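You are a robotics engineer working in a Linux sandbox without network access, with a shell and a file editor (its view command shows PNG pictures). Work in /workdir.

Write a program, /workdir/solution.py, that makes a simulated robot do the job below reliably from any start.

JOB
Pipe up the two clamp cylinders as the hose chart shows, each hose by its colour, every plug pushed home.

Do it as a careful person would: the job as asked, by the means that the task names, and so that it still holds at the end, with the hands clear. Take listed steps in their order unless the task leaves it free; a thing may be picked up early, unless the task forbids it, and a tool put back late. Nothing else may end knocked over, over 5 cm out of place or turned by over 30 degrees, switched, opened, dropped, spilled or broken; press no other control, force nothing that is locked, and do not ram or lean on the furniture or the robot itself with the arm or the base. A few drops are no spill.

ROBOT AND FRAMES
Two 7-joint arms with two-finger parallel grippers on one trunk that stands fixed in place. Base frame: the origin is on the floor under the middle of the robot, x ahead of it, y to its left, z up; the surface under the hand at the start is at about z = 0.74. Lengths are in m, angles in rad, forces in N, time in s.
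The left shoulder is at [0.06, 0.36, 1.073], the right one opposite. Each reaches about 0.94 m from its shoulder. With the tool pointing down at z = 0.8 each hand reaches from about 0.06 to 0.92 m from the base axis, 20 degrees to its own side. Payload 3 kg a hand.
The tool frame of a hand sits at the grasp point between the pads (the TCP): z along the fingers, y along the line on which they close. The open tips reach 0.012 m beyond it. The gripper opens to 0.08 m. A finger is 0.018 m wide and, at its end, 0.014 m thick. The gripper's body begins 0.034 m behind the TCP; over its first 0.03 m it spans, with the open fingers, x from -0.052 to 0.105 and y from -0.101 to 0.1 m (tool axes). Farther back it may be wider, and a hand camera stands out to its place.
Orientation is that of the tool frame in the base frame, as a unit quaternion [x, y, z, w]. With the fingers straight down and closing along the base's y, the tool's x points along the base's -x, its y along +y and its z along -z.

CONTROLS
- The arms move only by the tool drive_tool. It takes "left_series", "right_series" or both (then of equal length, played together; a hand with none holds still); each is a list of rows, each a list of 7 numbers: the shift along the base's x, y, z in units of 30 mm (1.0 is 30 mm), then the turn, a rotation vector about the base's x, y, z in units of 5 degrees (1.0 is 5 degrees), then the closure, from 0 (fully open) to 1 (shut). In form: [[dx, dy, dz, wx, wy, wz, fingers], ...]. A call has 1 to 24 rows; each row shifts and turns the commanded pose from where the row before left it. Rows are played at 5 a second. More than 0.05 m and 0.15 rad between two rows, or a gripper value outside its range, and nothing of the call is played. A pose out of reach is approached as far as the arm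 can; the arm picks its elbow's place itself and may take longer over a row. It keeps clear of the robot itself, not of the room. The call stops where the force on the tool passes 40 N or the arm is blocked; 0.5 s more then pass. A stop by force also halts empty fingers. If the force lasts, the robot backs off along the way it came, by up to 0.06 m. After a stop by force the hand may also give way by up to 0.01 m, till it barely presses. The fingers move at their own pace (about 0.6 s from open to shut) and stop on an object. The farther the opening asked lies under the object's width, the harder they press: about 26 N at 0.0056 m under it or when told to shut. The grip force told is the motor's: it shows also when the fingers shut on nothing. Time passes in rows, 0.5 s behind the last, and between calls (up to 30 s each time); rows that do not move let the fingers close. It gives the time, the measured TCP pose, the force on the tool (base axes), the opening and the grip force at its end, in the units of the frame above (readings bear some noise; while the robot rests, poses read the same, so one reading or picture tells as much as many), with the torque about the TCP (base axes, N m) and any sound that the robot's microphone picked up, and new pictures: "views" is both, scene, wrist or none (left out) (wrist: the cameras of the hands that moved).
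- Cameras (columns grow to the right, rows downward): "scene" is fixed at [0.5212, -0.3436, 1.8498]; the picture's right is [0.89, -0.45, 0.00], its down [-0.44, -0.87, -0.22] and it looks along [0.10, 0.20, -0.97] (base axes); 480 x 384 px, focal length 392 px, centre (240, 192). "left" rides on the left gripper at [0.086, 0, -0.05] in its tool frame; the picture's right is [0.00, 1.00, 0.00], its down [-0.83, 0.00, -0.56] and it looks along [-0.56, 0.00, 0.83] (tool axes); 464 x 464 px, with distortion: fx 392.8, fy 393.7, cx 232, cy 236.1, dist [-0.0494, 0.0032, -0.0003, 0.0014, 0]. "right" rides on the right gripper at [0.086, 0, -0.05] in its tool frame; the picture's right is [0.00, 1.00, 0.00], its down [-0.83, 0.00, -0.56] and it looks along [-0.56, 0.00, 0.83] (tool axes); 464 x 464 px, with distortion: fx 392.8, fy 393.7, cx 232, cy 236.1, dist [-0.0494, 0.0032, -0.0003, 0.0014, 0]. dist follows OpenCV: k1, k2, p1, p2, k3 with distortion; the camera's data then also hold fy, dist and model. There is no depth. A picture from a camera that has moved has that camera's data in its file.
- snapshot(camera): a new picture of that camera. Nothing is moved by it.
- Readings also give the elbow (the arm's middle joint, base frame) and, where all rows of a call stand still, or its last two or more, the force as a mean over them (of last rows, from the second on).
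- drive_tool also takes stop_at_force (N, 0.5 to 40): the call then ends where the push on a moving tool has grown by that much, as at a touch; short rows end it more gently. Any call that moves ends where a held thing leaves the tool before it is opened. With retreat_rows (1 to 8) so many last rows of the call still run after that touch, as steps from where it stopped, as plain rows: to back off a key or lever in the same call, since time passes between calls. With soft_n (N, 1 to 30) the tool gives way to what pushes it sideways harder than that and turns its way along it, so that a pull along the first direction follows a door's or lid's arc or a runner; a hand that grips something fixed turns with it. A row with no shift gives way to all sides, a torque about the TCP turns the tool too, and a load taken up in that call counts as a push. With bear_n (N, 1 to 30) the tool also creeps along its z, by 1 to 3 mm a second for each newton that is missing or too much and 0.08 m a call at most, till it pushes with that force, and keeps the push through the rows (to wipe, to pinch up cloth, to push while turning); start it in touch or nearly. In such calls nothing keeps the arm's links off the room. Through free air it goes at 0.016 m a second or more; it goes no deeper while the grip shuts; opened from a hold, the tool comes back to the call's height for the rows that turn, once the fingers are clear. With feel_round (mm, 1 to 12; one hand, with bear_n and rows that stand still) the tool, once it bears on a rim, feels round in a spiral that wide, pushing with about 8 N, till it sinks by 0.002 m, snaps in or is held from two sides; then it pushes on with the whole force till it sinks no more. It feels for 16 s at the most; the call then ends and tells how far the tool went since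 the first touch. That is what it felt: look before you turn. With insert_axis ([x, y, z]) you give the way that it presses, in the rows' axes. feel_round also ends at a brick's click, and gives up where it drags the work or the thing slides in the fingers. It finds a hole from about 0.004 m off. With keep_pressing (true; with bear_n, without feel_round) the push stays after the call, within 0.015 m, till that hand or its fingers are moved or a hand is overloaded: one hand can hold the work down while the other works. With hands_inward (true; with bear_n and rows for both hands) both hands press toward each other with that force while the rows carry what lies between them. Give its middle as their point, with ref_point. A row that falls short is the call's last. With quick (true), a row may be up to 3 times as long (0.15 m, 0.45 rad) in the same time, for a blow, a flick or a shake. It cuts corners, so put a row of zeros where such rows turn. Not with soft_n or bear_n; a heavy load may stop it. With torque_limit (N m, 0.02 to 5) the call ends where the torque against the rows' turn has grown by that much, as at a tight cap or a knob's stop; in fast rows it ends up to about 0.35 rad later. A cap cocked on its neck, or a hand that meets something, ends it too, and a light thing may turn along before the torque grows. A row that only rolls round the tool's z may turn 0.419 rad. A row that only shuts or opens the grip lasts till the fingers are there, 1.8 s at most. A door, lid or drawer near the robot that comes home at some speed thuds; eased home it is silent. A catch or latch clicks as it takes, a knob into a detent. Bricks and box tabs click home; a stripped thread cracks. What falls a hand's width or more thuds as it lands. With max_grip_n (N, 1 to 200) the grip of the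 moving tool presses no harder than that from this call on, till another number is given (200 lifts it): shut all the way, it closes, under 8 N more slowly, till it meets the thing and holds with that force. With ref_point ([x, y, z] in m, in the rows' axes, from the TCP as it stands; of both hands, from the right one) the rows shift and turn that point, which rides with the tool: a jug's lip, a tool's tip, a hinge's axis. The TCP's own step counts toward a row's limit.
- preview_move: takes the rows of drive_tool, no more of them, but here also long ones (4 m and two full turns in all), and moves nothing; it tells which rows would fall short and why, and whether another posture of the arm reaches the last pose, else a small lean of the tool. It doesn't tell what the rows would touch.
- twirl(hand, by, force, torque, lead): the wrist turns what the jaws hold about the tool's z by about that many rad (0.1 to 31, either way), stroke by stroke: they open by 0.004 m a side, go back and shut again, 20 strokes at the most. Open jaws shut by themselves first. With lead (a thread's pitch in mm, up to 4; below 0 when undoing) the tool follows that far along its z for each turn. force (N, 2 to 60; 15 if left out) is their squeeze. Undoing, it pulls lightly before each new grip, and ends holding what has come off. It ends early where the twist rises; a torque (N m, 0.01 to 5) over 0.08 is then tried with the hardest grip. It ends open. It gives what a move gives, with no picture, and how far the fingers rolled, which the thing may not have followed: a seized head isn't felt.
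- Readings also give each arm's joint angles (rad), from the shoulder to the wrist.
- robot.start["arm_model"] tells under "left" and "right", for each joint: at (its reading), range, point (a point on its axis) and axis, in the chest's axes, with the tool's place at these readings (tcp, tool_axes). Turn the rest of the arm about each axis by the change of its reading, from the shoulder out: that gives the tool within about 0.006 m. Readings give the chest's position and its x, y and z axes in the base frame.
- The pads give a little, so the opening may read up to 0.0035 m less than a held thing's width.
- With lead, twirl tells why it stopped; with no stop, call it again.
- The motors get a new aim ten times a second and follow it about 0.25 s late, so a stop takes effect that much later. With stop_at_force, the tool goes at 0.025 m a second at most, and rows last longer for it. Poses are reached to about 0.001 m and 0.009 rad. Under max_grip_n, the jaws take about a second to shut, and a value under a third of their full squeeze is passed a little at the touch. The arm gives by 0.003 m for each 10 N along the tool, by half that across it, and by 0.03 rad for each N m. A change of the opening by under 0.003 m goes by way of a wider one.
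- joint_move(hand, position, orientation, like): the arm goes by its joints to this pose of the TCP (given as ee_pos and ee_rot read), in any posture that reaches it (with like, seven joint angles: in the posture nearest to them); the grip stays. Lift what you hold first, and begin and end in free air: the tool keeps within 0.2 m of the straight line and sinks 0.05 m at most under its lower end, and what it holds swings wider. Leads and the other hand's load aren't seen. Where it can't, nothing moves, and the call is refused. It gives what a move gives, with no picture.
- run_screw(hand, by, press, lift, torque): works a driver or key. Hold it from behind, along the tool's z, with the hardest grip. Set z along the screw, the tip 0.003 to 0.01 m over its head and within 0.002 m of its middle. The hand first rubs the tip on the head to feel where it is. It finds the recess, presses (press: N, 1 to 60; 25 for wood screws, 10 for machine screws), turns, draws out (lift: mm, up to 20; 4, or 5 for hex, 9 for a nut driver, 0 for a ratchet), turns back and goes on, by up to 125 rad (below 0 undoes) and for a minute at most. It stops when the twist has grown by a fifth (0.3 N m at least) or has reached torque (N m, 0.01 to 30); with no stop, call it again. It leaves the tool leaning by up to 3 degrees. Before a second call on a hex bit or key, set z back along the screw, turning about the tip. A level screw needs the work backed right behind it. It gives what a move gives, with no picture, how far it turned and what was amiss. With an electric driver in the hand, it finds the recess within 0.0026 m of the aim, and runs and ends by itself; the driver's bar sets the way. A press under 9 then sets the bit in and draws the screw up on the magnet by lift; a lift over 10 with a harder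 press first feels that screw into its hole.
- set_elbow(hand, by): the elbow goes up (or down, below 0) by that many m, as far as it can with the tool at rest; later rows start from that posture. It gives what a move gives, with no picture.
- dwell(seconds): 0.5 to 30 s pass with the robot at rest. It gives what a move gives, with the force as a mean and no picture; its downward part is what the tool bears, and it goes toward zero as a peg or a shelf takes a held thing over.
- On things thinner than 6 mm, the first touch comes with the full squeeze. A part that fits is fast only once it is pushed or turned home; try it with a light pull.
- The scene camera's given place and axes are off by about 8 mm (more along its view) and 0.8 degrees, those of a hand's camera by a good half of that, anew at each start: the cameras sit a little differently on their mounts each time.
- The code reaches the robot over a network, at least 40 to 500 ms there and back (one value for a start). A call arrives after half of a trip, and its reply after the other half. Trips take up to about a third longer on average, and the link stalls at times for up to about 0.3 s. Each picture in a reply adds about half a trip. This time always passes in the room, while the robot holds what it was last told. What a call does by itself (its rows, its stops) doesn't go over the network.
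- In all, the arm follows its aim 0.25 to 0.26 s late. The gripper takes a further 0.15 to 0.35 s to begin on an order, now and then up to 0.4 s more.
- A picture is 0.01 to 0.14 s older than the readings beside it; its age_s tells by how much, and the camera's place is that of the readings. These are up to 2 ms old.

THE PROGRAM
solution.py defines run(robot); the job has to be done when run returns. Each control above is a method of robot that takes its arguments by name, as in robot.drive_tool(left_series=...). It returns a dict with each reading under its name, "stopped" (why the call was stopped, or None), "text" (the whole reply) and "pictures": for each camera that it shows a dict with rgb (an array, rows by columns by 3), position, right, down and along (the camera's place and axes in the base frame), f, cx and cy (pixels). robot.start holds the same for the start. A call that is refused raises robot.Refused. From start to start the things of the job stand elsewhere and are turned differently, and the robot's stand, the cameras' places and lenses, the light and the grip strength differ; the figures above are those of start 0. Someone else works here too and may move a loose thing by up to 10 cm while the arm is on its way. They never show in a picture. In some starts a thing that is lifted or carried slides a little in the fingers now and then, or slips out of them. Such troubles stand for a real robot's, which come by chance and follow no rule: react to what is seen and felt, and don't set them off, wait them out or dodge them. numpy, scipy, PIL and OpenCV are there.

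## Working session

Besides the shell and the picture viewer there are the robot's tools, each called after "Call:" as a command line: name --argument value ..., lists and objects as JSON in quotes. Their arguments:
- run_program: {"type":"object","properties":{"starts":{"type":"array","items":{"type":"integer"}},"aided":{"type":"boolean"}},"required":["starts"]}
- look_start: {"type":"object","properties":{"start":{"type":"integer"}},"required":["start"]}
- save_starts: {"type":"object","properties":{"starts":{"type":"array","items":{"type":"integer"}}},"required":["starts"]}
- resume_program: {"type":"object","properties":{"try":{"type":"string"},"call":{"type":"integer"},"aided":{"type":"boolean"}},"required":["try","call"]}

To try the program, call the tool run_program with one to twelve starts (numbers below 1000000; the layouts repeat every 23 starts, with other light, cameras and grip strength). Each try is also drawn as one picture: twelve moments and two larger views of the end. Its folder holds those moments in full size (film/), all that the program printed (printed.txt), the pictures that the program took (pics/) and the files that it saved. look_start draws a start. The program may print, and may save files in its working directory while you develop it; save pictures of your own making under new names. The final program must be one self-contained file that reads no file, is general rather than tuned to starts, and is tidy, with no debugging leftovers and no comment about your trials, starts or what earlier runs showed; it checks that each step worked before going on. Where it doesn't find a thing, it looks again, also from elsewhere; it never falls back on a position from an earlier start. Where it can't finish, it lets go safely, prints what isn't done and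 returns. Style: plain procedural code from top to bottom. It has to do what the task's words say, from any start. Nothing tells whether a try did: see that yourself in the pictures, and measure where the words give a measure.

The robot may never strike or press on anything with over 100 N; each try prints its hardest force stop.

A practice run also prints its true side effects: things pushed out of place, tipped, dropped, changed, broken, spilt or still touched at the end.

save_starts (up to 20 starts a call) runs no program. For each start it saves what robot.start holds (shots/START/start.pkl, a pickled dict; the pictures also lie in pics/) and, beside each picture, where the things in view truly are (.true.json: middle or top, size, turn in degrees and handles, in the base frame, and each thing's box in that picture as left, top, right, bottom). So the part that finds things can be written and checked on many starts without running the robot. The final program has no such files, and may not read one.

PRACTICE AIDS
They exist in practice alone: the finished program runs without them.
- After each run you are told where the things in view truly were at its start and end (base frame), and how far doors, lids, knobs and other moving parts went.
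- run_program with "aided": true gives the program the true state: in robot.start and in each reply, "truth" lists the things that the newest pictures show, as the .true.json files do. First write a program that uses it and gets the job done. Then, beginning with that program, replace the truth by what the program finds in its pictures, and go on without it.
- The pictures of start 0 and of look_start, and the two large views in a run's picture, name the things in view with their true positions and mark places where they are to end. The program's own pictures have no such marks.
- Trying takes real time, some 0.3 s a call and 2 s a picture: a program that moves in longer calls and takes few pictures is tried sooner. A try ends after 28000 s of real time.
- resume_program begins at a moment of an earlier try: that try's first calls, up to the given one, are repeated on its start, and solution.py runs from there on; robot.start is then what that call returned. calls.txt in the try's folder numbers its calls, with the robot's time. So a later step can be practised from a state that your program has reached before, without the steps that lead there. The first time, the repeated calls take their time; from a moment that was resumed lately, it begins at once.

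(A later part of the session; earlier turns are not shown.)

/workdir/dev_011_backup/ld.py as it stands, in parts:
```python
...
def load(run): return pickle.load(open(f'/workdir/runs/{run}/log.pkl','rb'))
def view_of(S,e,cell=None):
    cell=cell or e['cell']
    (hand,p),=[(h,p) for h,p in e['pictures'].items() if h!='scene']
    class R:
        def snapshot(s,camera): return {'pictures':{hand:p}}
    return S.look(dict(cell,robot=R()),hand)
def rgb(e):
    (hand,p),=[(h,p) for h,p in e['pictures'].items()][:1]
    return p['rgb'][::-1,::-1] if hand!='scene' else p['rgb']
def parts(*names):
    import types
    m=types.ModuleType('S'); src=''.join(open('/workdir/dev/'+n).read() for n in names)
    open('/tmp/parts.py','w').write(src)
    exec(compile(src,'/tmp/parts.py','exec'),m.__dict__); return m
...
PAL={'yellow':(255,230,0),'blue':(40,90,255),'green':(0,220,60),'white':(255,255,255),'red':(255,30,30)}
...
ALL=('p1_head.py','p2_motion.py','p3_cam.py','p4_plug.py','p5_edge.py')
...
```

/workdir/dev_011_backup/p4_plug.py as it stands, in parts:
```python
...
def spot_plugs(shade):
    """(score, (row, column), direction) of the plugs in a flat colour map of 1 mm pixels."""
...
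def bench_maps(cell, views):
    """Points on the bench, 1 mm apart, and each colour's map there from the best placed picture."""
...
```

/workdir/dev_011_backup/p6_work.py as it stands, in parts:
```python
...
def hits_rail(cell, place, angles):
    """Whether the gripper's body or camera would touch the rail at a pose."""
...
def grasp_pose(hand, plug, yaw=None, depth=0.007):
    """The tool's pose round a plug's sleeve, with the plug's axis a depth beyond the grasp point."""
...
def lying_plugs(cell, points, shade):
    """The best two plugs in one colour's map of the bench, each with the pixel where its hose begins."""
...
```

```bash
cd /workdir/dev && cat > rep.sh <<'EOF'
#!/bin/bash
# unusual events of runs
for d in /workdir/runs/$1_start*; do echo "== $(basename $d) $(head -c 200 $d/printed.txt | tr '\n' ' ')"
sed -E 's/(\| )?stops so far: [0-9]+, the hardest at [0-9]+ N( \|)?//' $d/dev.txt | grep -vE " (lying|touch|believed|held|sights|hanging|pushed|pull|choice|chart) |force on the tool changed|heard: snap|: *$" | cut -c1-${2:-170} | head -${3:-14}; done
EOF
cat > ev.sh <<'EOF'
#!/bin/bash
# ev.sh RUN FROM TO : dev.txt lines between two call numbers
sed -E 's/(\| )?stops so far: [0-9]+, the hardest at [0-9]+ N( \|)?//; s/the force on the tool changed.*//' /workdir/runs/$1/dev.txt | grep -vE ": *$| sights " | awk -v a=$2 -v b=$3 '{n=$1; sub("#","",n); if (n+0>=a && n+0<=b) print}' | cut -c1-${4:-190}
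EOF
chmod +x ev.sh
./ev.sh 012_start0 300 350 230; echo; ./ev.sh 012_start8 40 66 250; ./ev.sh 012_start8 335 386
```

```text
#313 t=511.4 choice {'cost': 5.6793, 'colour': 'white', 'hand': 'left', 'plug': ([0.625, 0.0046, 0.7471], [-0.0882, 0.9961, 0.0]), 'caught': True, 'far end': [0.6673, -0.3604, 0.7471]}
#315 t=520.2 FAILED white
#316 t=525.2 unwind left [1.117, -0.272, -1.318, 2.281, -0.323, 0.953, 0.005]
#329 t=542.9 choice {'cost': 8.6793, 'colour': 'white', 'hand': 'left', 'plug': ([0.625, 0.0046, 0.7471], [-0.0882, 0.9961, 0.0]), 'caught': True, 'far end': [0.6673, -0.3594, 0.7471]}
#333 t=553.4 lying left white q=0.22 c=[625.    6.5 746.7] a=[-6. 84. -1.]  ERR [-0.6  8.5 -0.3] ang [ 1.  0. -1.]
#333 t=553.4 FAILED white
#334 t=560.0 unwind left [1.11, -0.291, -1.312, 2.285, -0.353, 0.965, 0.01]
#347 t=578.6 choice {'cost': 11.6793, 'colour': 'white', 'hand': 'left', 'plug': ([0.625, 0.0046, 0.7471], [-0.0882, 0.9961, 0.0]), 'caught': True, 'far end': [0.6673, -0.3594, 0.7471]}
#349 t=588.4 FAILED white
#350 t=592.9 unwind left [1.129, -0.283, -1.33, 2.276, -0.33, 0.965, 0.0]

#42 t=71.8 chart {'yellow': ['TOE A', '2'], 'blue': ['TOE B', '1'], 'green': ['3', 'HEEL A'], 'white': ['4', 'HEEL B'], 'red': ['P', 'AIR']}
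#53 t=88.7 choice {'cost': 0.384, 'colour': 'green', 'hand': 'left', 'plug': ([0.5834, 0.3532, 0.7475], [-0.1759, 0.9844, 0.0]), 'caught': False, 'far end': [0.6282, -0.0077, 0.7475]}
#57 t=101.6 lying left green q=0.54 c=[583.9 350.6 746.9] a=[-7. 82. -1.]  ERR [ 0.3 -0.5 -0.1] ang [-0. -0. -1.]
   #61 t=108.2 drive_tool:  stopped in row 5 (left hand): the force on the tool passed its limit at 40 N (the readings are from after the stop); the commanded pose is now the measured one
#61 t=108.2 touch [-0.001, 0.0002, -0.0005]
#63 t=109.6 believed left green q=0.42 c=[-0.3  0.   6.5] a=[-75.   0.  15.]  ERR [ 1.  -0.1 -1. ] ang [ 0. -0.  1.]
#63 t=109.6 held left green q=0.44 c=[-2.6  0.4  8.8] a=[-76.   1.  14.]  ERR [-1.3  0.3  1.4] ang [-0.  0. -0.]
#336 t=649.9 hanging right red q=0.54 c=[642.6 104.1 845.2] a=[  2.   5. -85.]  ERR [ 0.7 -0.1 -0.8] ang [1. 8. 0.]
#341 t=656.3 believed right red q=0.56 c=[-0.   0.   4.7] a=[-75.   0.  15.]  ERR [-0.8 -0.2  0. ] ang [ 1. -0.  7.]
#341 t=656.3 held right red q=0.55 c=[-0.4  0.3  4.2] a=[-76.   0.  14.]  ERR [-1.1  0.2 -0.5] ang [ 1. -0.  6.]
#345 t=667.1 believed right red q=0.47 c=[-0.   0.   4.7] a=[-75.  -0.  15.]  ERR [-0.6  0.3 -0.3] ang [1. 2. 6.]
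#345 t=667.1 held right red q=0.55 c=[-1.1 -0.1  6.2] a=[-81.  -0.   9.]  ERR [-1.6  0.2  1.2] ang [0. 2. 0.]
#345 t=667.1 SLID
   #349 t=689.7 drive_tool: the right tool went since the first touch: [0.0, 0.0002, 0.0005] 
#349 t=689.7 pushed AIR 0 [-0.0248, 0.0006, -0.0006]
#350 t=690.7 pull [-3.1, -1.5, -3.7]
#351 t=691.8 pull [-0.3, 0.4, -4.6]
#352 t=692.8 pull [-0.2, -0.8, -0.1]
#354 t=693.8 believed right red q=0.55 c=[-1.1 -0.1  6.2] a=[-81.  -0.   9.]  ERR [-1.   0.3  1.9] ang [-0. -0. -1.]
#354 t=693.8 held right red q=0.55 c=[-1.6 -0.2  5.9] a=[-80.  -0.  10.]  ERR [-1.6  0.2  1.5] ang [ 0. -0.  0.]
   #357 t=715.1 drive_tool: the right tool went since the first touch: [-0.0011, 0.0, 0.002] 
#357 t=715.1 pushed AIR 0 [-0.0262, 0.0004, 0.0012]
#358 t=716.1 pull [-3.0, 1.9, -12.8]
#359 t=717.1 pull [-2.6, 3.7, -10.0]
#360 t=718.1 pull [-0.6, 0.0, -0.5]
#362 t=719.3 believed right red q=0.31 c=[-1.1 -0.1  6.2] a=[-81.  -0.   9.]  ERR [-0.4  0.4  2.3] ang [-11.  -4. -26.]
#362 t=719.3 held right red q=0.46 c=[-3.5 -0.2  4. ] a=[-64.  -2.  26.]  ERR [-2.8  0.3  0.1] ang [-6. -6. -9.]
#362 t=719.3 SLID
   #366 t=743.6 drive_tool: the right tool went since the first touch: [0.0049, 0.0003, 0.0066]  stopped in row 10 (right hand): it sank and bears again, or is held from two sides; the comma
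#366 t=743.6 pushed AIR 0 [-0.0197, 0.0003, 0.0062]
#367 t=744.6 pull [2.3, -0.6, -0.4]
#368 t=745.6 pull [6.3, 0.5, -1.2]
#376 t=759.1 believed left red q=0.48 c=[-0.6 -0.   7.2] a=[-75.  -0.  15.]  ERR [ 0.6  0.2 -1.6] ang [ 1. -0.  2.]
#376 t=759.1 held left red q=0.51 c=[-1.5 -1.   9.3] a=[-77.  -1.  13.]  ERR [-0.3 -0.8  0.4] ang [-0. -1. -0.]
   #380 t=767.9 drive_tool: the left tool went since the first touch: [0.0064, -0.0001, 0.0009] | heard: snap  stopped in row 10 (left hand): it sank and bears again, or is held from two sid
#380 t=767.9 pushed P 0 [-0.0192, -0.0001, 0.0015]
#381 t=768.9 pull [5.7, -2.7, 0.1]
```

```bash
cd /workdir/dev && grep -h " touch " ../runs/012_start*/dev.txt | awk '{print $6}' | tr -d ']' | sort -n | uniq -c | tr '\n' ';'; echo; grep -h -B1 " touch " ../runs/012_start[1-3]/dev.txt | grep drive_tool | cut -c1-200 | head -5; grep -h "pushed" ../runs/01[12]_start*/dev.txt | sed -E 's/^#[0-9]+ t=[0-9.]+ pushed //' | python3 -c "
import sys,numpy as np,collections
D=collections.defaultdict(list)
for l in sys.stdin:
    a,b=l.split('['); D[' '.join(a.split()[:-1])].append(eval('['+b))
for k,v in D.items():
    v=np.array(v)*1000; print(k,len(v),np.round(np.median(v,0),1),np.round(v.min(0),1),np.round(v.max(0),1))
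"; grep -h "went since" ../runs/01[12]_start*/dev.txt | grep -v snap | cut -c1-200; grep -h "went since" ../runs/01[12]_start*/dev.txt | grep -c snap
```

```text
      1 -0.0006;      3 -0.0005;      3 -0.0004;      7 -0.0003;      6 -0.0002;      4 -0.0001;      3 -0.0;      1 0.0;      4 0.0001;      6 0.0002;      8 0.0003;      5 0.0004;      3 0.0005;      2 0.0006;      1 0.0007;
   #61 t=90.0 drive_tool: stopped in row 5 (left hand): the force on the tool changed by as much as was asked; the commanded pose now lies on the row's line, as far along as the tool got
   #130 t=203.1 drive_tool: stopped in row 5 (left hand): the force on the tool changed by as much as was asked; the commanded pose now lies on the row's line, as far along as the tool got
   #263 t=436.1 drive_tool: stopped in row 5 (left hand): the force on the tool changed by as much as was asked; the commanded pose now lies on the row's line, as far along as the tool got
   #329 t=552.2 drive_tool: stopped in row 5 (left hand): the force on the tool changed by as much as was asked; the commanded pose now lies on the row's line, as far along as the tool got
   #61 t=103.8 drive_tool: stopped in row 5 (left hand): the force on the tool changed by as much as was asked; the commanded pose now lies on the row's line, as far along as the tool got
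HEEL A 14 [-16.8   0.2  -0.2] [-19.5  -0.7  -0.9] [-13.8   0.6   0.6]
3 14 [-18.2   0.    0.6] [-20.   -0.8   0.1] [-17.5   1.2   4.1]
HEEL B 13 [-16.8   0.    1.1] [-19.4  -0.5  -0.9] [-14.4   0.6   1.7]
4 16 [-17.    0.3   0.4] [-25.9  -0.7  -0.9] [-14.3   0.5   1.5]
AIR 19 [-18.7   0.2  -0.3] [-26.2  -4.4  -2.3] [-15.3   0.9   7.5]
P 14 [-17.8   0.    0.6] [-19.2  -0.8  -0.9] [-15.1   0.6   1.5]
TOE B 14 [-17.8   0.2   0.6] [-19.7  -0.8  -1.1] [-15.5   0.6   1.1]
1 14 [-17.4   0.2   0. ] [-19.   -0.7  -0.3] [-15.1   0.8   1.2]
TOE A 12 [-16.5   0.1  -0.2] [-17.7  -0.6  -1.2] [-14.9   0.3   1.1]
2 12 [-18.    0.3   0.6] [-20.   -0.3  -0.3] [-13.3   0.4   2.3]
   #359 t=639.9 drive_tool: the right tool went since the first touch: [-0.0001, -0.0038, 0.0003] | stops so far: 1, the hardest at 40 N | stopped in row 10 (right hand): the force on the tool passed 
   #367 t=664.5 drive_tool: the right tool went since the first touch: [0.0003, -0.0031, 0.0077] | stops so far: 1, the hardest at 40 N
   #376 t=689.8 drive_tool: the right tool went since the first touch: [0.0004, -0.0004, 0.0039] | stops so far: 1, the hardest at 40 N
   #99 t=189.2 drive_tool: the left tool went since the first touch: [0.0059, -0.0003, 0.004] | stops so far: 1, the hardest at 40 N | stopped in row 10 (left hand): it sank and bears again, or is hel
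   #349 t=689.7 drive_tool: the right tool went since the first touch: [0.0, 0.0002, 0.0005] | stops so far: 1, the hardest at 40 N
   #357 t=715.1 drive_tool: the right tool went since the first touch: [-0.0011, 0.0, 0.002] | stops so far: 1, the hardest at 40 N
   #366 t=743.6 drive_tool: the right tool went since the first touch: [0.0049, 0.0003, 0.0066] | stops so far: 1, the hardest at 40 N | stopped in row 10 (right hand): it sank and bears again, or is 
132
```

```bash
cd /workdir/dev && ./ev.sh 012_start11 335 380 170| grep -v pull; ./ev.sh 012_start13 185 270 200 | grep -v pull
```

```text
#347 t=609.1 hanging right red q=0.53 c=[642.1 100.6 845.9] a=[  1.   6. -84.]  ERR [ 0.1 -0.7 -0.1] ang [1. 8. 0.]
#352 t=615.1 believed right red q=0.53 c=[-0.6 -0.   3.9] a=[-75.  -0.  15.]  ERR [ 0.8 -0.3 -0.8] ang [ 2. -0.  8.]
#352 t=615.1 held right red q=0.54 c=[-2.4  0.2  5. ] a=[-77.  -1.  13.]  ERR [-1.  -0.1  0.3] ang [ 1. -1.  6.]
#356 t=624.4 believed right red q=0.31 c=[-0.6  0.   3.9] a=[-75.   0.  15.]  ERR [-0.3 -0.4 -2.3] ang [2. 2. 9.]
#356 t=624.4 held right red q=0.52 c=[-3.5 -0.3  8.6] a=[-85.  -1.   5.]  ERR [-3.2 -0.8  2.4] ang [-0.  1. -1.]
#356 t=624.4 SLID
   #359 t=639.9 drive_tool: the right tool went since the first touch: [-0.0001, -0.0038, 0.0003]  stopped in row 10 (right hand): the force on the tool passed its limit 
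#359 t=639.9 pushed AIR 0 [-0.0247, -0.0044, -0.0003]
#364 t=643.4 believed right red q=0.52 c=[-3.5 -0.3  8.6] a=[-85.  -1.   5.]  ERR [-2.9  0.1  2.5] ang [ 0. -1.  0.]
#364 t=643.4 held right red q=0.52 c=[-3.9 -0.3  7.9] a=[-85.   0.   5.]  ERR [-3.4  0.1  1.7] ang [0. 0. 0.]
   #367 t=664.5 drive_tool: the right tool went since the first touch: [0.0003, -0.0031, 0.0077] 
#367 t=664.5 pushed AIR 0 [-0.0245, -0.0035, 0.0075]
#372 t=668.2 believed right red q=0.51 c=[-3.5 -0.3  8.6] a=[-85.  -1.   5.]  ERR [-2.8 -0.8  2.9] ang [-0. -1. -3.]
#372 t=668.2 held right red q=0.55 c=[-2.   0.1  6.3] a=[-81.  -1.   9.]  ERR [-1.3 -0.4  0.6] ang [ 0. -1.  1.]
   #376 t=689.8 drive_tool: the right tool went since the first touch: [0.0004, -0.0004, 0.0039] 
#376 t=689.8 pushed AIR 0 [-0.0242, -0.0007, 0.0025]
#380 t=693.6 RETRY left
#186 t=306.1 choice {'cost': 0.516, 'colour': 'white', 'hand': 'right', 'plug': ([0.6417, -0.4803, 0.7473], [0.0862, -0.9963, 0.0]), 'caught': True, 'far end': [0.627, -0.1203, 0.7473]}
#190 t=316.9 lying right white q=0.49 c=[ 642.  -484.   745.1] a=[  2. -87.   2.]  ERR [ 0.1 -2.  -1.9] ang [0. 0. 2.]
#193 t=322.4 touch [-0.0014, 0.0007, 0.0005]
#195 t=323.5 believed right white q=0.46 c=[-1.2  0.   7.7] a=[-75.   0.  15.]  ERR [-1.4 -0.3  0.1] ang [-0.  0. -1.]
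#195 t=323.5 held right white q=0.47 c=[ 1.3 -0.1  7.4] a=[-73.  -1.  17.]  ERR [ 1.1 -0.4 -0.2] ang [ 0. -0.  1.]
#202 t=349.2 RETRY right
#216 t=374.4 hanging left white q=0.50 c=[ 639.7 -101.9  845.6] a=[  0.  -1. -89.]  ERR [-0.2 -0.6 -2.4] ang [-1. -4. -0.]
#221 t=380.6 believed left white q=0.42 c=[-1.3 -0.   4.2] a=[-75.   0.  15.]  ERR [-2.4 -0.5  0.2] ang [1. 1. 4.]
#221 t=380.6 held left white q=0.51 c=[1.2 0.2 5.3] a=[-63.  -1.  27.]  ERR [ 0.1 -0.3  1.3] ang [ 5.  0. 15.]
#221 t=380.6 SLID
#225 t=391.4 believed right white q=0.63 c=[-1.2  0.   7.7] a=[-75.  -0.  15.]  ERR [-1.8 -0.2 -0.1] ang [-0. -0. -0.]
#225 t=391.4 held right white q=0.63 c=[-0.4  0.3  8.3] a=[-75.  -0.  15.]  ERR [-1.   0.1  0.5] ang [-0. -0. -0.]
   #228 t=398.7 drive_tool: the right tool went since the first touch: [0.0069, 0.0, 0.0005] | heard: snap | stopped in row 10 (right hand): it sank and bears again, or is held from two sides; the com
#228 t=398.7 pushed HEEL B 0 [-0.0161, -0.0005, 0.0011]
#237 t=411.3 believed left white q=0.38 c=[1.2 0.2 5.3] a=[-63.  -1.  27.]  ERR [1.3 0.8 1. ] ang [ 4. -9. 14.]
#237 t=411.3 held left white q=0.53 c=[-0.9  0.9  6.2] a=[-81.   0.   9.]  ERR [-0.7  1.5  1.9] ang [-1. -8. -2.]
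#237 t=411.3 SLID
   #241 t=428.8 drive_tool: left hand out of reach, approached as far as the arm can: row 3, 4, 5, 6, 7, 8, 9, 10 (row 3: the arm is stretched; short by 0.0 m and 0.0 rad)
#241 t=428.8 pushed 4 0 [-0.0259, 0.0004, 0.0004]
#246 t=432.4 believed left white q=0.54 c=[-0.9  0.9  6.2] a=[-81.   0.   9.]  ERR [-1.2  0.4  1.3] ang [-0.  1. -2.]
#246 t=432.4 held left white q=0.54 c=[-1.3  0.4  5.9] a=[-79.  -1.  11.]  ERR [-1.6 -0.1  0.9] ang [-0.  1. -0.]
   #250 t=449.5 drive_tool: left hand out of reach, approached as far as the arm can: row 4, 5, 6, 7, 8, 9, 10 (row 4: the arm is stretched; short by 0.0 m and 0.0 rad)
#250 t=449.5 pushed 4 0 [-0.0242, 0.0004, 0.0004]
#255 t=453.5 believed left white q=0.55 c=[-0.9  0.9  6.2] a=[-81.   0.   9.]  ERR [-0.5  0.8  1.1] ang [-0.  1. -2.]
#255 t=453.5 held left white q=0.55 c=[-0.8  0.3  5.6] a=[-79.  -1.  11.]  ERR [-0.4  0.3  0.5] ang [0. 1. 0.]
   #259 t=470.5 drive_tool: left hand out of reach, approached as far as the arm can: row 4, 5, 6, 7, 8, 9, 10 (row 4: the arm is stretched; short by 0.0 m and 0.0 rad)
#259 t=470.5 pushed 4 0 [-0.0248, 0.0005, -0.0003]
#268 t=476.7 believed left white q=0.58 c=[-0.9  0.9  6.2] a=[-81.   0.   9.]  ERR [-0.3  1.4  0.4] ang [-0.  0. -0.]
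#268 t=476.7 held left white q=0.59 c=[0.4 0.7 5.8] a=[-80.  -1.  10.]  ERR [ 1.   1.2 -0.1] ang [ 0. -0.  1.]
```

```bash
cd /workdir/dev && cat > t10.py <<'EOF'
import re,glob,sys,numpy as np
def nums(s): return [[float(x) for x in g.split()] for g in re.findall(r'\[([^\]]*)\]',s)]
rows=[]
for f in sorted(sum([glob.glob(f'/workdir/runs/{r}_start*/dev.txt') for r in sys.argv[1:]],[])):
    L=open(f).read().split('\n')
    for i,l in enumerate(L):
        if ' hanging ' in l and 'ERR' in l:
            nx=[m for m in L[i+1:i+5] if ' believed ' in m]; hd=[m for m in L[i+1:i+6] if ' held ' in m]
            if not nx: continue
            h=nums(l); b=nums(nx[0]); k=nums(hd[0]); s=1 if ' right ' in l else -1
            rows.append([s,h[1][0],s*h[1][1],b[3][2],s*h[1][1]-b[3][2],*b[2],k[3][2],*k[2],*h[2]])
R=np.array(rows); np.set_printoptions(suppress=True,linewidth=200,precision=1)
print('n',len(R)); print('cols: side fit_x fit_y angerr true_y | believed err xyz | heldfit angerr, xyz | hang err xyz')
print('mean',R.mean(0)); print('std ',R.std(0)); print('min ',R.min(0)); print('max ',R.max(0))
print(np.sort(R[:,4]))
EOF
python3 t10.py 011 012; ./ev.sh 012_start8 70 101 170 | grep -v pull
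```

```text
n 63
cols: side fit_x fit_y angerr true_y | believed err xyz | heldfit angerr, xyz | hang err xyz
mean [ 0.4  1.8  2.8  4.3 -1.6 -1.1  0.   0.4  4.5 -1.3  0.1  0.4 -0.2 -0.  -1.2]
std  [0.9 1.  1.4 2.  0.9 1.  0.3 1.1 2.8 1.  0.5 0.9 0.5 1.  1.2]
min  [-1.  -2.  -1.   0.  -3.  -3.5 -0.6 -2.3  0.  -3.4 -1.1 -1.4 -1.1 -2.3 -4.4]
max  [ 1.   4.   6.   8.   0.   0.8  0.6  3.6 15.   0.9  1.   2.4  0.9  2.2  0.9]
[-3. -3. -3. -3. -3. -3. -3. -3. -3. -3. -2. -2. -2. -2. -2. -2. -2. -2. -2. -2. -2. -2. -2. -2. -2. -2. -2. -2. -2. -2. -2. -1. -1. -1. -1. -1. -1. -1. -1. -1. -1. -1. -1. -1. -1. -1. -1. -1. -1.
 -1. -1. -1. -1. -1. -1. -1. -1.  0.  0.  0.  0.  0. -0.]
#75 t=137.8 hanging right green q=0.53 c=[640.5 104.2 844.3] a=[  3.   2. -86.]  ERR [-0.5  0.  -0.7] ang [3. 4. 0.]
#79 t=143.3 believed right green q=0.50 c=[-0.6  0.   4.2] a=[-75.  -0.  15.]  ERR [-0.7 -0.6  0.2] ang [1. 0. 3.]
#79 t=143.3 held right green q=0.50 c=[-0.4  0.3  4.2] a=[-76.  -1.  14.]  ERR [-0.5 -0.2  0.2] ang [ 0. -1.  2.]
#83 t=154.2 believed right green q=0.47 c=[-0.6  0.   4.2] a=[-75.  -0.  15.]  ERR [-1.7 -0.3  0.2] ang [ 1. -0.  2.]
#83 t=154.2 held right green q=0.49 c=[-1.1 -0.5  6. ] a=[-77.  -1.  13.]  ERR [-2.2 -0.8  2. ] ang [ 0. -1. -0.]
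   #87 t=163.0 drive_tool: the right tool went since the first touch: [0.0062, -0.0001, 0.0005] | heard: snap  stopped in row 10 (right hand): it sank and bears again, or
#87 t=163.0 pushed HEEL A 0 [-0.0171, 0.0004, 0.0002]
#96 t=179.4 believed left green q=0.43 c=[-0.3  0.   6.5] a=[-75.  -0.  15.]  ERR [ 1.4 -0.5 -2.2] ang [1. 1. 6.]
#96 t=179.4 held left green q=0.48 c=[-4.2 -0.4  7.8] a=[-88.   1.   2.]  ERR [-2.5 -0.9 -0.9] ang [-1.  2. -7.]
#96 t=179.4 SLID
   #99 t=189.2 drive_tool: the left tool went since the first touch: [0.0059, -0.0003, 0.004]  stopped in row 10 (left hand): it sank and bears again, or is held from two
#99 t=189.2 pushed 3 0 [-0.0188, -0.0002, 0.0041]
```

```bash
cd /workdir/dev && cat > t11.py <<'EOF'
import re,glob,sys,numpy as np
def nums(s): return [[float(x) for x in g.split()] for g in re.findall(r'\[([^\]]*)\]',s)]
for f in sorted(sum([glob.glob(f'/workdir/runs/{r}_start*/dev.txt') for r in sys.argv[1:]],[])):
    L=open(f).read().split('\n'); last={}
    for i,l in enumerate(L):
        if ' lying ' in l or ' hanging ' in l: last.pop(l.split()[3],None)
        if ' believed ' in l and 'ERR' in l:
            b=nums(l); hand=l.split()[3]
            t=np.r_[np.array(b[0])-b[2], b[1][2]-b[3][2]]
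            if hand in last:
                d=t-last[hand]
                if np.abs(d[:3]).max()>2.2 or abs(d[3])>4: print(f.split('/')[3],l.split()[0],hand,l.split()[4],'true',np.round(t,1),'change',np.round(d,1))
            last[hand]=t
EOF
python3 t11.py 011 012; grep -h "leaves\|left the\|slid\|thud" ../runs/012*/dev.txt | cut -c1-150 | head; sed -n '196,203p' ../runs/012_start13/calls.txt | cut -c1-220; ./ev.sh 012_start10 50 325 250 | grep choice;  ./ev.sh 012_start13 50 360 250 | grep choice
```

```text
011_start12 #161 left white true [-0.3 -0.4  5.4 17. ] change [-0.9 -0.6  0.5  9. ]
011_start9 #85 right white true [ 1.1 -0.3  2.7 16. ] change [-0.8  0.1 -0.4  6. ]
011_start9 #302 right blue true [-1.3 -0.9  6.5 13. ] change [-0.4 -1.1  0.9  5. ]
011_start9 #355 right red true [-0.7  0.2  4.6 13. ] change [-0.8  0.3 -0.6  6. ]
012_start0 #160 right blue true [ 3.7  0.   0.8 16. ] change [ 0.6 -0.1 -0.7  6. ]
012_start0 #211 left yellow true [ 1.3  0.   2.5 16. ] change [ 0.2 -0.4 -0.1  5. ]
012_start0 #278 right red true [ 0.8 -0.3  3.9 15. ] change [-0.3 -0.2 -0.1  6. ]
012_start1 #100 right blue true [ 1.1  0.1  3.2 14. ] change [-0.3  0.5 -0.3  5. ]
012_start1 #167 right green true [ 0.   0.3  4.3 13. ] change [ 0.3 -0.2  0.   5. ]
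012_start1 #220 right white true [-0.4 -0.4  8.3  9. ] change [-0.1 -0.3  0.6 -6. ]
012_start1 #234 left white true [ 1.7 -0.1  5.8  6. ] change [ 0.3  0.2  1.6 -7. ]
012_start10 #90 right red true [-0.1 -0.4  2.8 14. ] change [-0.3  0.  -1.2  6. ]
012_start10 #156 right white true [ 1.1  0.1  4.1 15. ] change [ 0.3 -0.2 -0.9  6. ]
012_start10 #304 right blue true [-2.3  4.5  4.8 -8. ] change [ -2.6   4.5   2.2 -21. ]
012_start11 #162 left white true [ 1.4  0.2  4.5 13. ] change [1.3 0.1 0.8 5. ]
012_start11 #406 right red true [-3.5  0.2  6.5 12. ] change [-0.3  0.4 -0.1  6. ]
012_start2 #162 right blue true [ 0.1 -0.7  4.1 14. ] change [ 1.  -0.1 -0.6  5. ]
012_start2 #346 right white true [ 2.2 -0.2  1.7 16. ] change [ 0.7 -0.2  0.2  5. ]
012_start3 #355 right red true [ 0.3  0.2  4.4 14. ] change [0.4 0.4 0.  6. ]
012_start4 #84 left green true [-0.4  0.4  7.6  9. ] change [-0.6  0.2  0.3 -6. ]
012_start4 #150 left blue true [-0.2 -0.1  7.9 11. ] change [ 0.  -0.5  0.3 -5. ]
012_start4 #165 right blue true [ 1.2  0.   4.6 14. ] change [ 0.1  0.1 -0.3  5. ]
012_start4 #218 right white true [-1.1 -0.3  8.6  8. ] change [ 0.1 -0.1  0.8 -6. ]
012_start4 #285 left yellow true [ 1.2  1.   4.8 15. ] change [1.2 0.9 0.3 6. ]
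012_start5 #282 right red true [-0.3  0.1  4.2 14. ] change [-0.1  0.2  0.7  6. ]
012_start6 #354 right blue true [-1.6 -0.2  5.  13. ] change [-0.8  0.1  0.   6. ]
012_start7 #223 left blue true [-2.2  0.1  7.6  9. ] change [-0.7 -0.4  0.6 -5. ]
012_start8 #96 left green true [-1.7  0.5  8.7  9. ] change [-0.4  0.4  1.2 -5. ]
012_start8 #292 left white true [ 1.6 -1.   3.1 15. ] change [-0.8 -0.8 -0.4  6. ]
012_start8 #362 right red true [-0.7 -0.5  3.9 35. ] change [-0.6 -0.1 -0.4 25. ]
196 326.4 s drive_tool
197 328.4 s drive_tool
198 332.8 s drive_tool
199 337.7 s drive_tool
200 342.8 s drive_tool
201 347.9 s drive_tool
202 349.2 s drive_tool
203 350.9 s drive_tool
#59 t=93.5 choice {'cost': 0.825, 'colour': 'red', 'hand': 'left', 'plug': ([0.7645, 0.4765, 0.7472], [0.1729, 0.9849, 0.0]), 'caught': False, 'far end': [0.7267, 0.1184, 0.7472]}
#124 t=206.8 choice {'cost': 1.1372, 'colour': 'white', 'hand': 'left', 'plug': ([0.6088, 0.0724, 0.7472], [-0.3427, 0.9394, 0.0]), 'caught': True, 'far end': [0.734, -0.2676, 0.7472]}
#191 t=329.9 choice {'cost': 2.384, 'colour': 'green', 'hand': 'left', 'plug': ([0.6904, 0.5604, 0.7472], [0.2581, 0.9661, 0.0]), 'caught': True, 'far end': [0.6087, 0.2064, 0.7472]}
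#258 t=454.0 choice {'cost': 0.444, 'colour': 'blue', 'hand': 'left', 'plug': ([0.6235, 0.4854, 0.7472], [0.1729, 0.9849, 0.0]), 'caught': True, 'far end': [0.6167, 0.1264, 0.7472]}
#53 t=77.8 choice {'cost': 0.384, 'colour': 'green', 'hand': 'left', 'plug': ([0.5784, 0.3197, 0.7473], [0.001, 1.0, 0.0]), 'caught': False, 'far end': [0.5821, -0.0433, 0.7473]}
#120 t=194.6 choice {'cost': 0.444, 'colour': 'blue', 'hand': 'left', 'plug': ([0.7735, 0.3395, 0.7473], [0.3429, 0.9394, 0.0]), 'caught': False, 'far end': [0.6501, -0.0004, 0.7473]}
#186 t=306.1 choice {'cost': 0.516, 'colour': 'white', 'hand': 'right', 'plug': ([0.6417, -0.4803, 0.7473], [0.0862, -0.9963, 0.0]), 'caught': True, 'far end': [0.627, -0.1203, 0.7473]}
#290 t=510.9 choice {'cost': 0.825, 'colour': 'red', 'hand': 'left', 'plug': ([0.6835, 0.3686, 0.7473], [-0.0862, 0.9963, 0.0]), 'caught': True, 'far end': [0.7111, 0.0086, 0.7473]}
```

```bash
cd /workdir/dev && cat > t12.py <<'EOF'
from ld import *
S=parts(*ALL,'p6_work.py'); S.note=lambda *a:None
ims=[]
for run,col in (('012_start10','yellow'),('012_start13','yellow')):
    L=load(run); E=[e for e in L if 'survey' in e['stack']][-6:]
    cell=E[-1]['cell']; views=[view_of(S,e) for e in E]
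    pts,maps=S.bench_maps(cell,views)
    print(run,[(round(s,2),pts[a].round(3)) for s,a,d in S.spot_plugs(maps[col])])
    for (c,a),_ in S.lying_plugs(cell,pts,maps[col]):
        print('  ',c.round(3),a.round(2),[(h,S.grasp_pose(h,(c,a))[1].round(),S.hits_rail(cell,*S.grasp_pose(h,(c,a)))) for h in S.HANDS])
    im=np.clip(sum(maps[c][...,None]*np.array(PAL[c]) for c in maps),0,255).astype(np.uint8)[::-1,::-1]
    ims.append(im[100:,50:-50])
L=load('012_start0'); E=[e for e in L if 'take_lying' in e['stack']]
print([e['n'] for e in E])
row=np.hstack([rgb(e) for e in E if e['n'] in (315,331,333)])
row=cv2.copyMakeBorder(row,0,0,0,1400-row.shape[1],cv2.BORDER_CONSTANT)
cv2.imwrite('/workdir/v/a.png',np.vstack(ims+[row])[...,::-1])
EOF
python3 t12.py
```

```text
012_start10 [(np.float64(0.95), array([0.663, 0.214, 0.747])), (np.float64(0.82), array([ 0.667, -0.145,  0.747]))]
   [0.663 0.214 0.747] [-0.  1.  0.] [('left', array([90., 15.,  0.]), np.True_), ('right', array([90., 15.,  0.]), np.True_)]
   [ 0.667 -0.145  0.747] [ 0. -1.  0.] [('left', array([-90.,  15.,   0.]), np.True_), ('right', array([-90.,  15.,   0.]), np.True_)]
012_start13 [(np.float64(0.93), array([ 0.664, -0.074,  0.747])), (np.float64(0.93), array([ 0.696, -0.433,  0.747]))]
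   [ 0.664 -0.074  0.747] [-0.09  1.    0.  ] [('left', array([95., 15.,  0.]), np.True_), ('right', array([95., 15.,  0.]), np.True_)]
   [ 0.696 -0.433  0.747] [ 0.09 -1.    0.  ] [('left', array([-85.,  15.,   0.]), np.True_), ('right', array([-85.,  15.,   0.]), np.True_)]
[55, 57, 63, 118, 120, 126, 184, 186, 190, 249, 251, 257, 315, 331, 333, 349, 365, 381, 397, 413, 429, 431]
```

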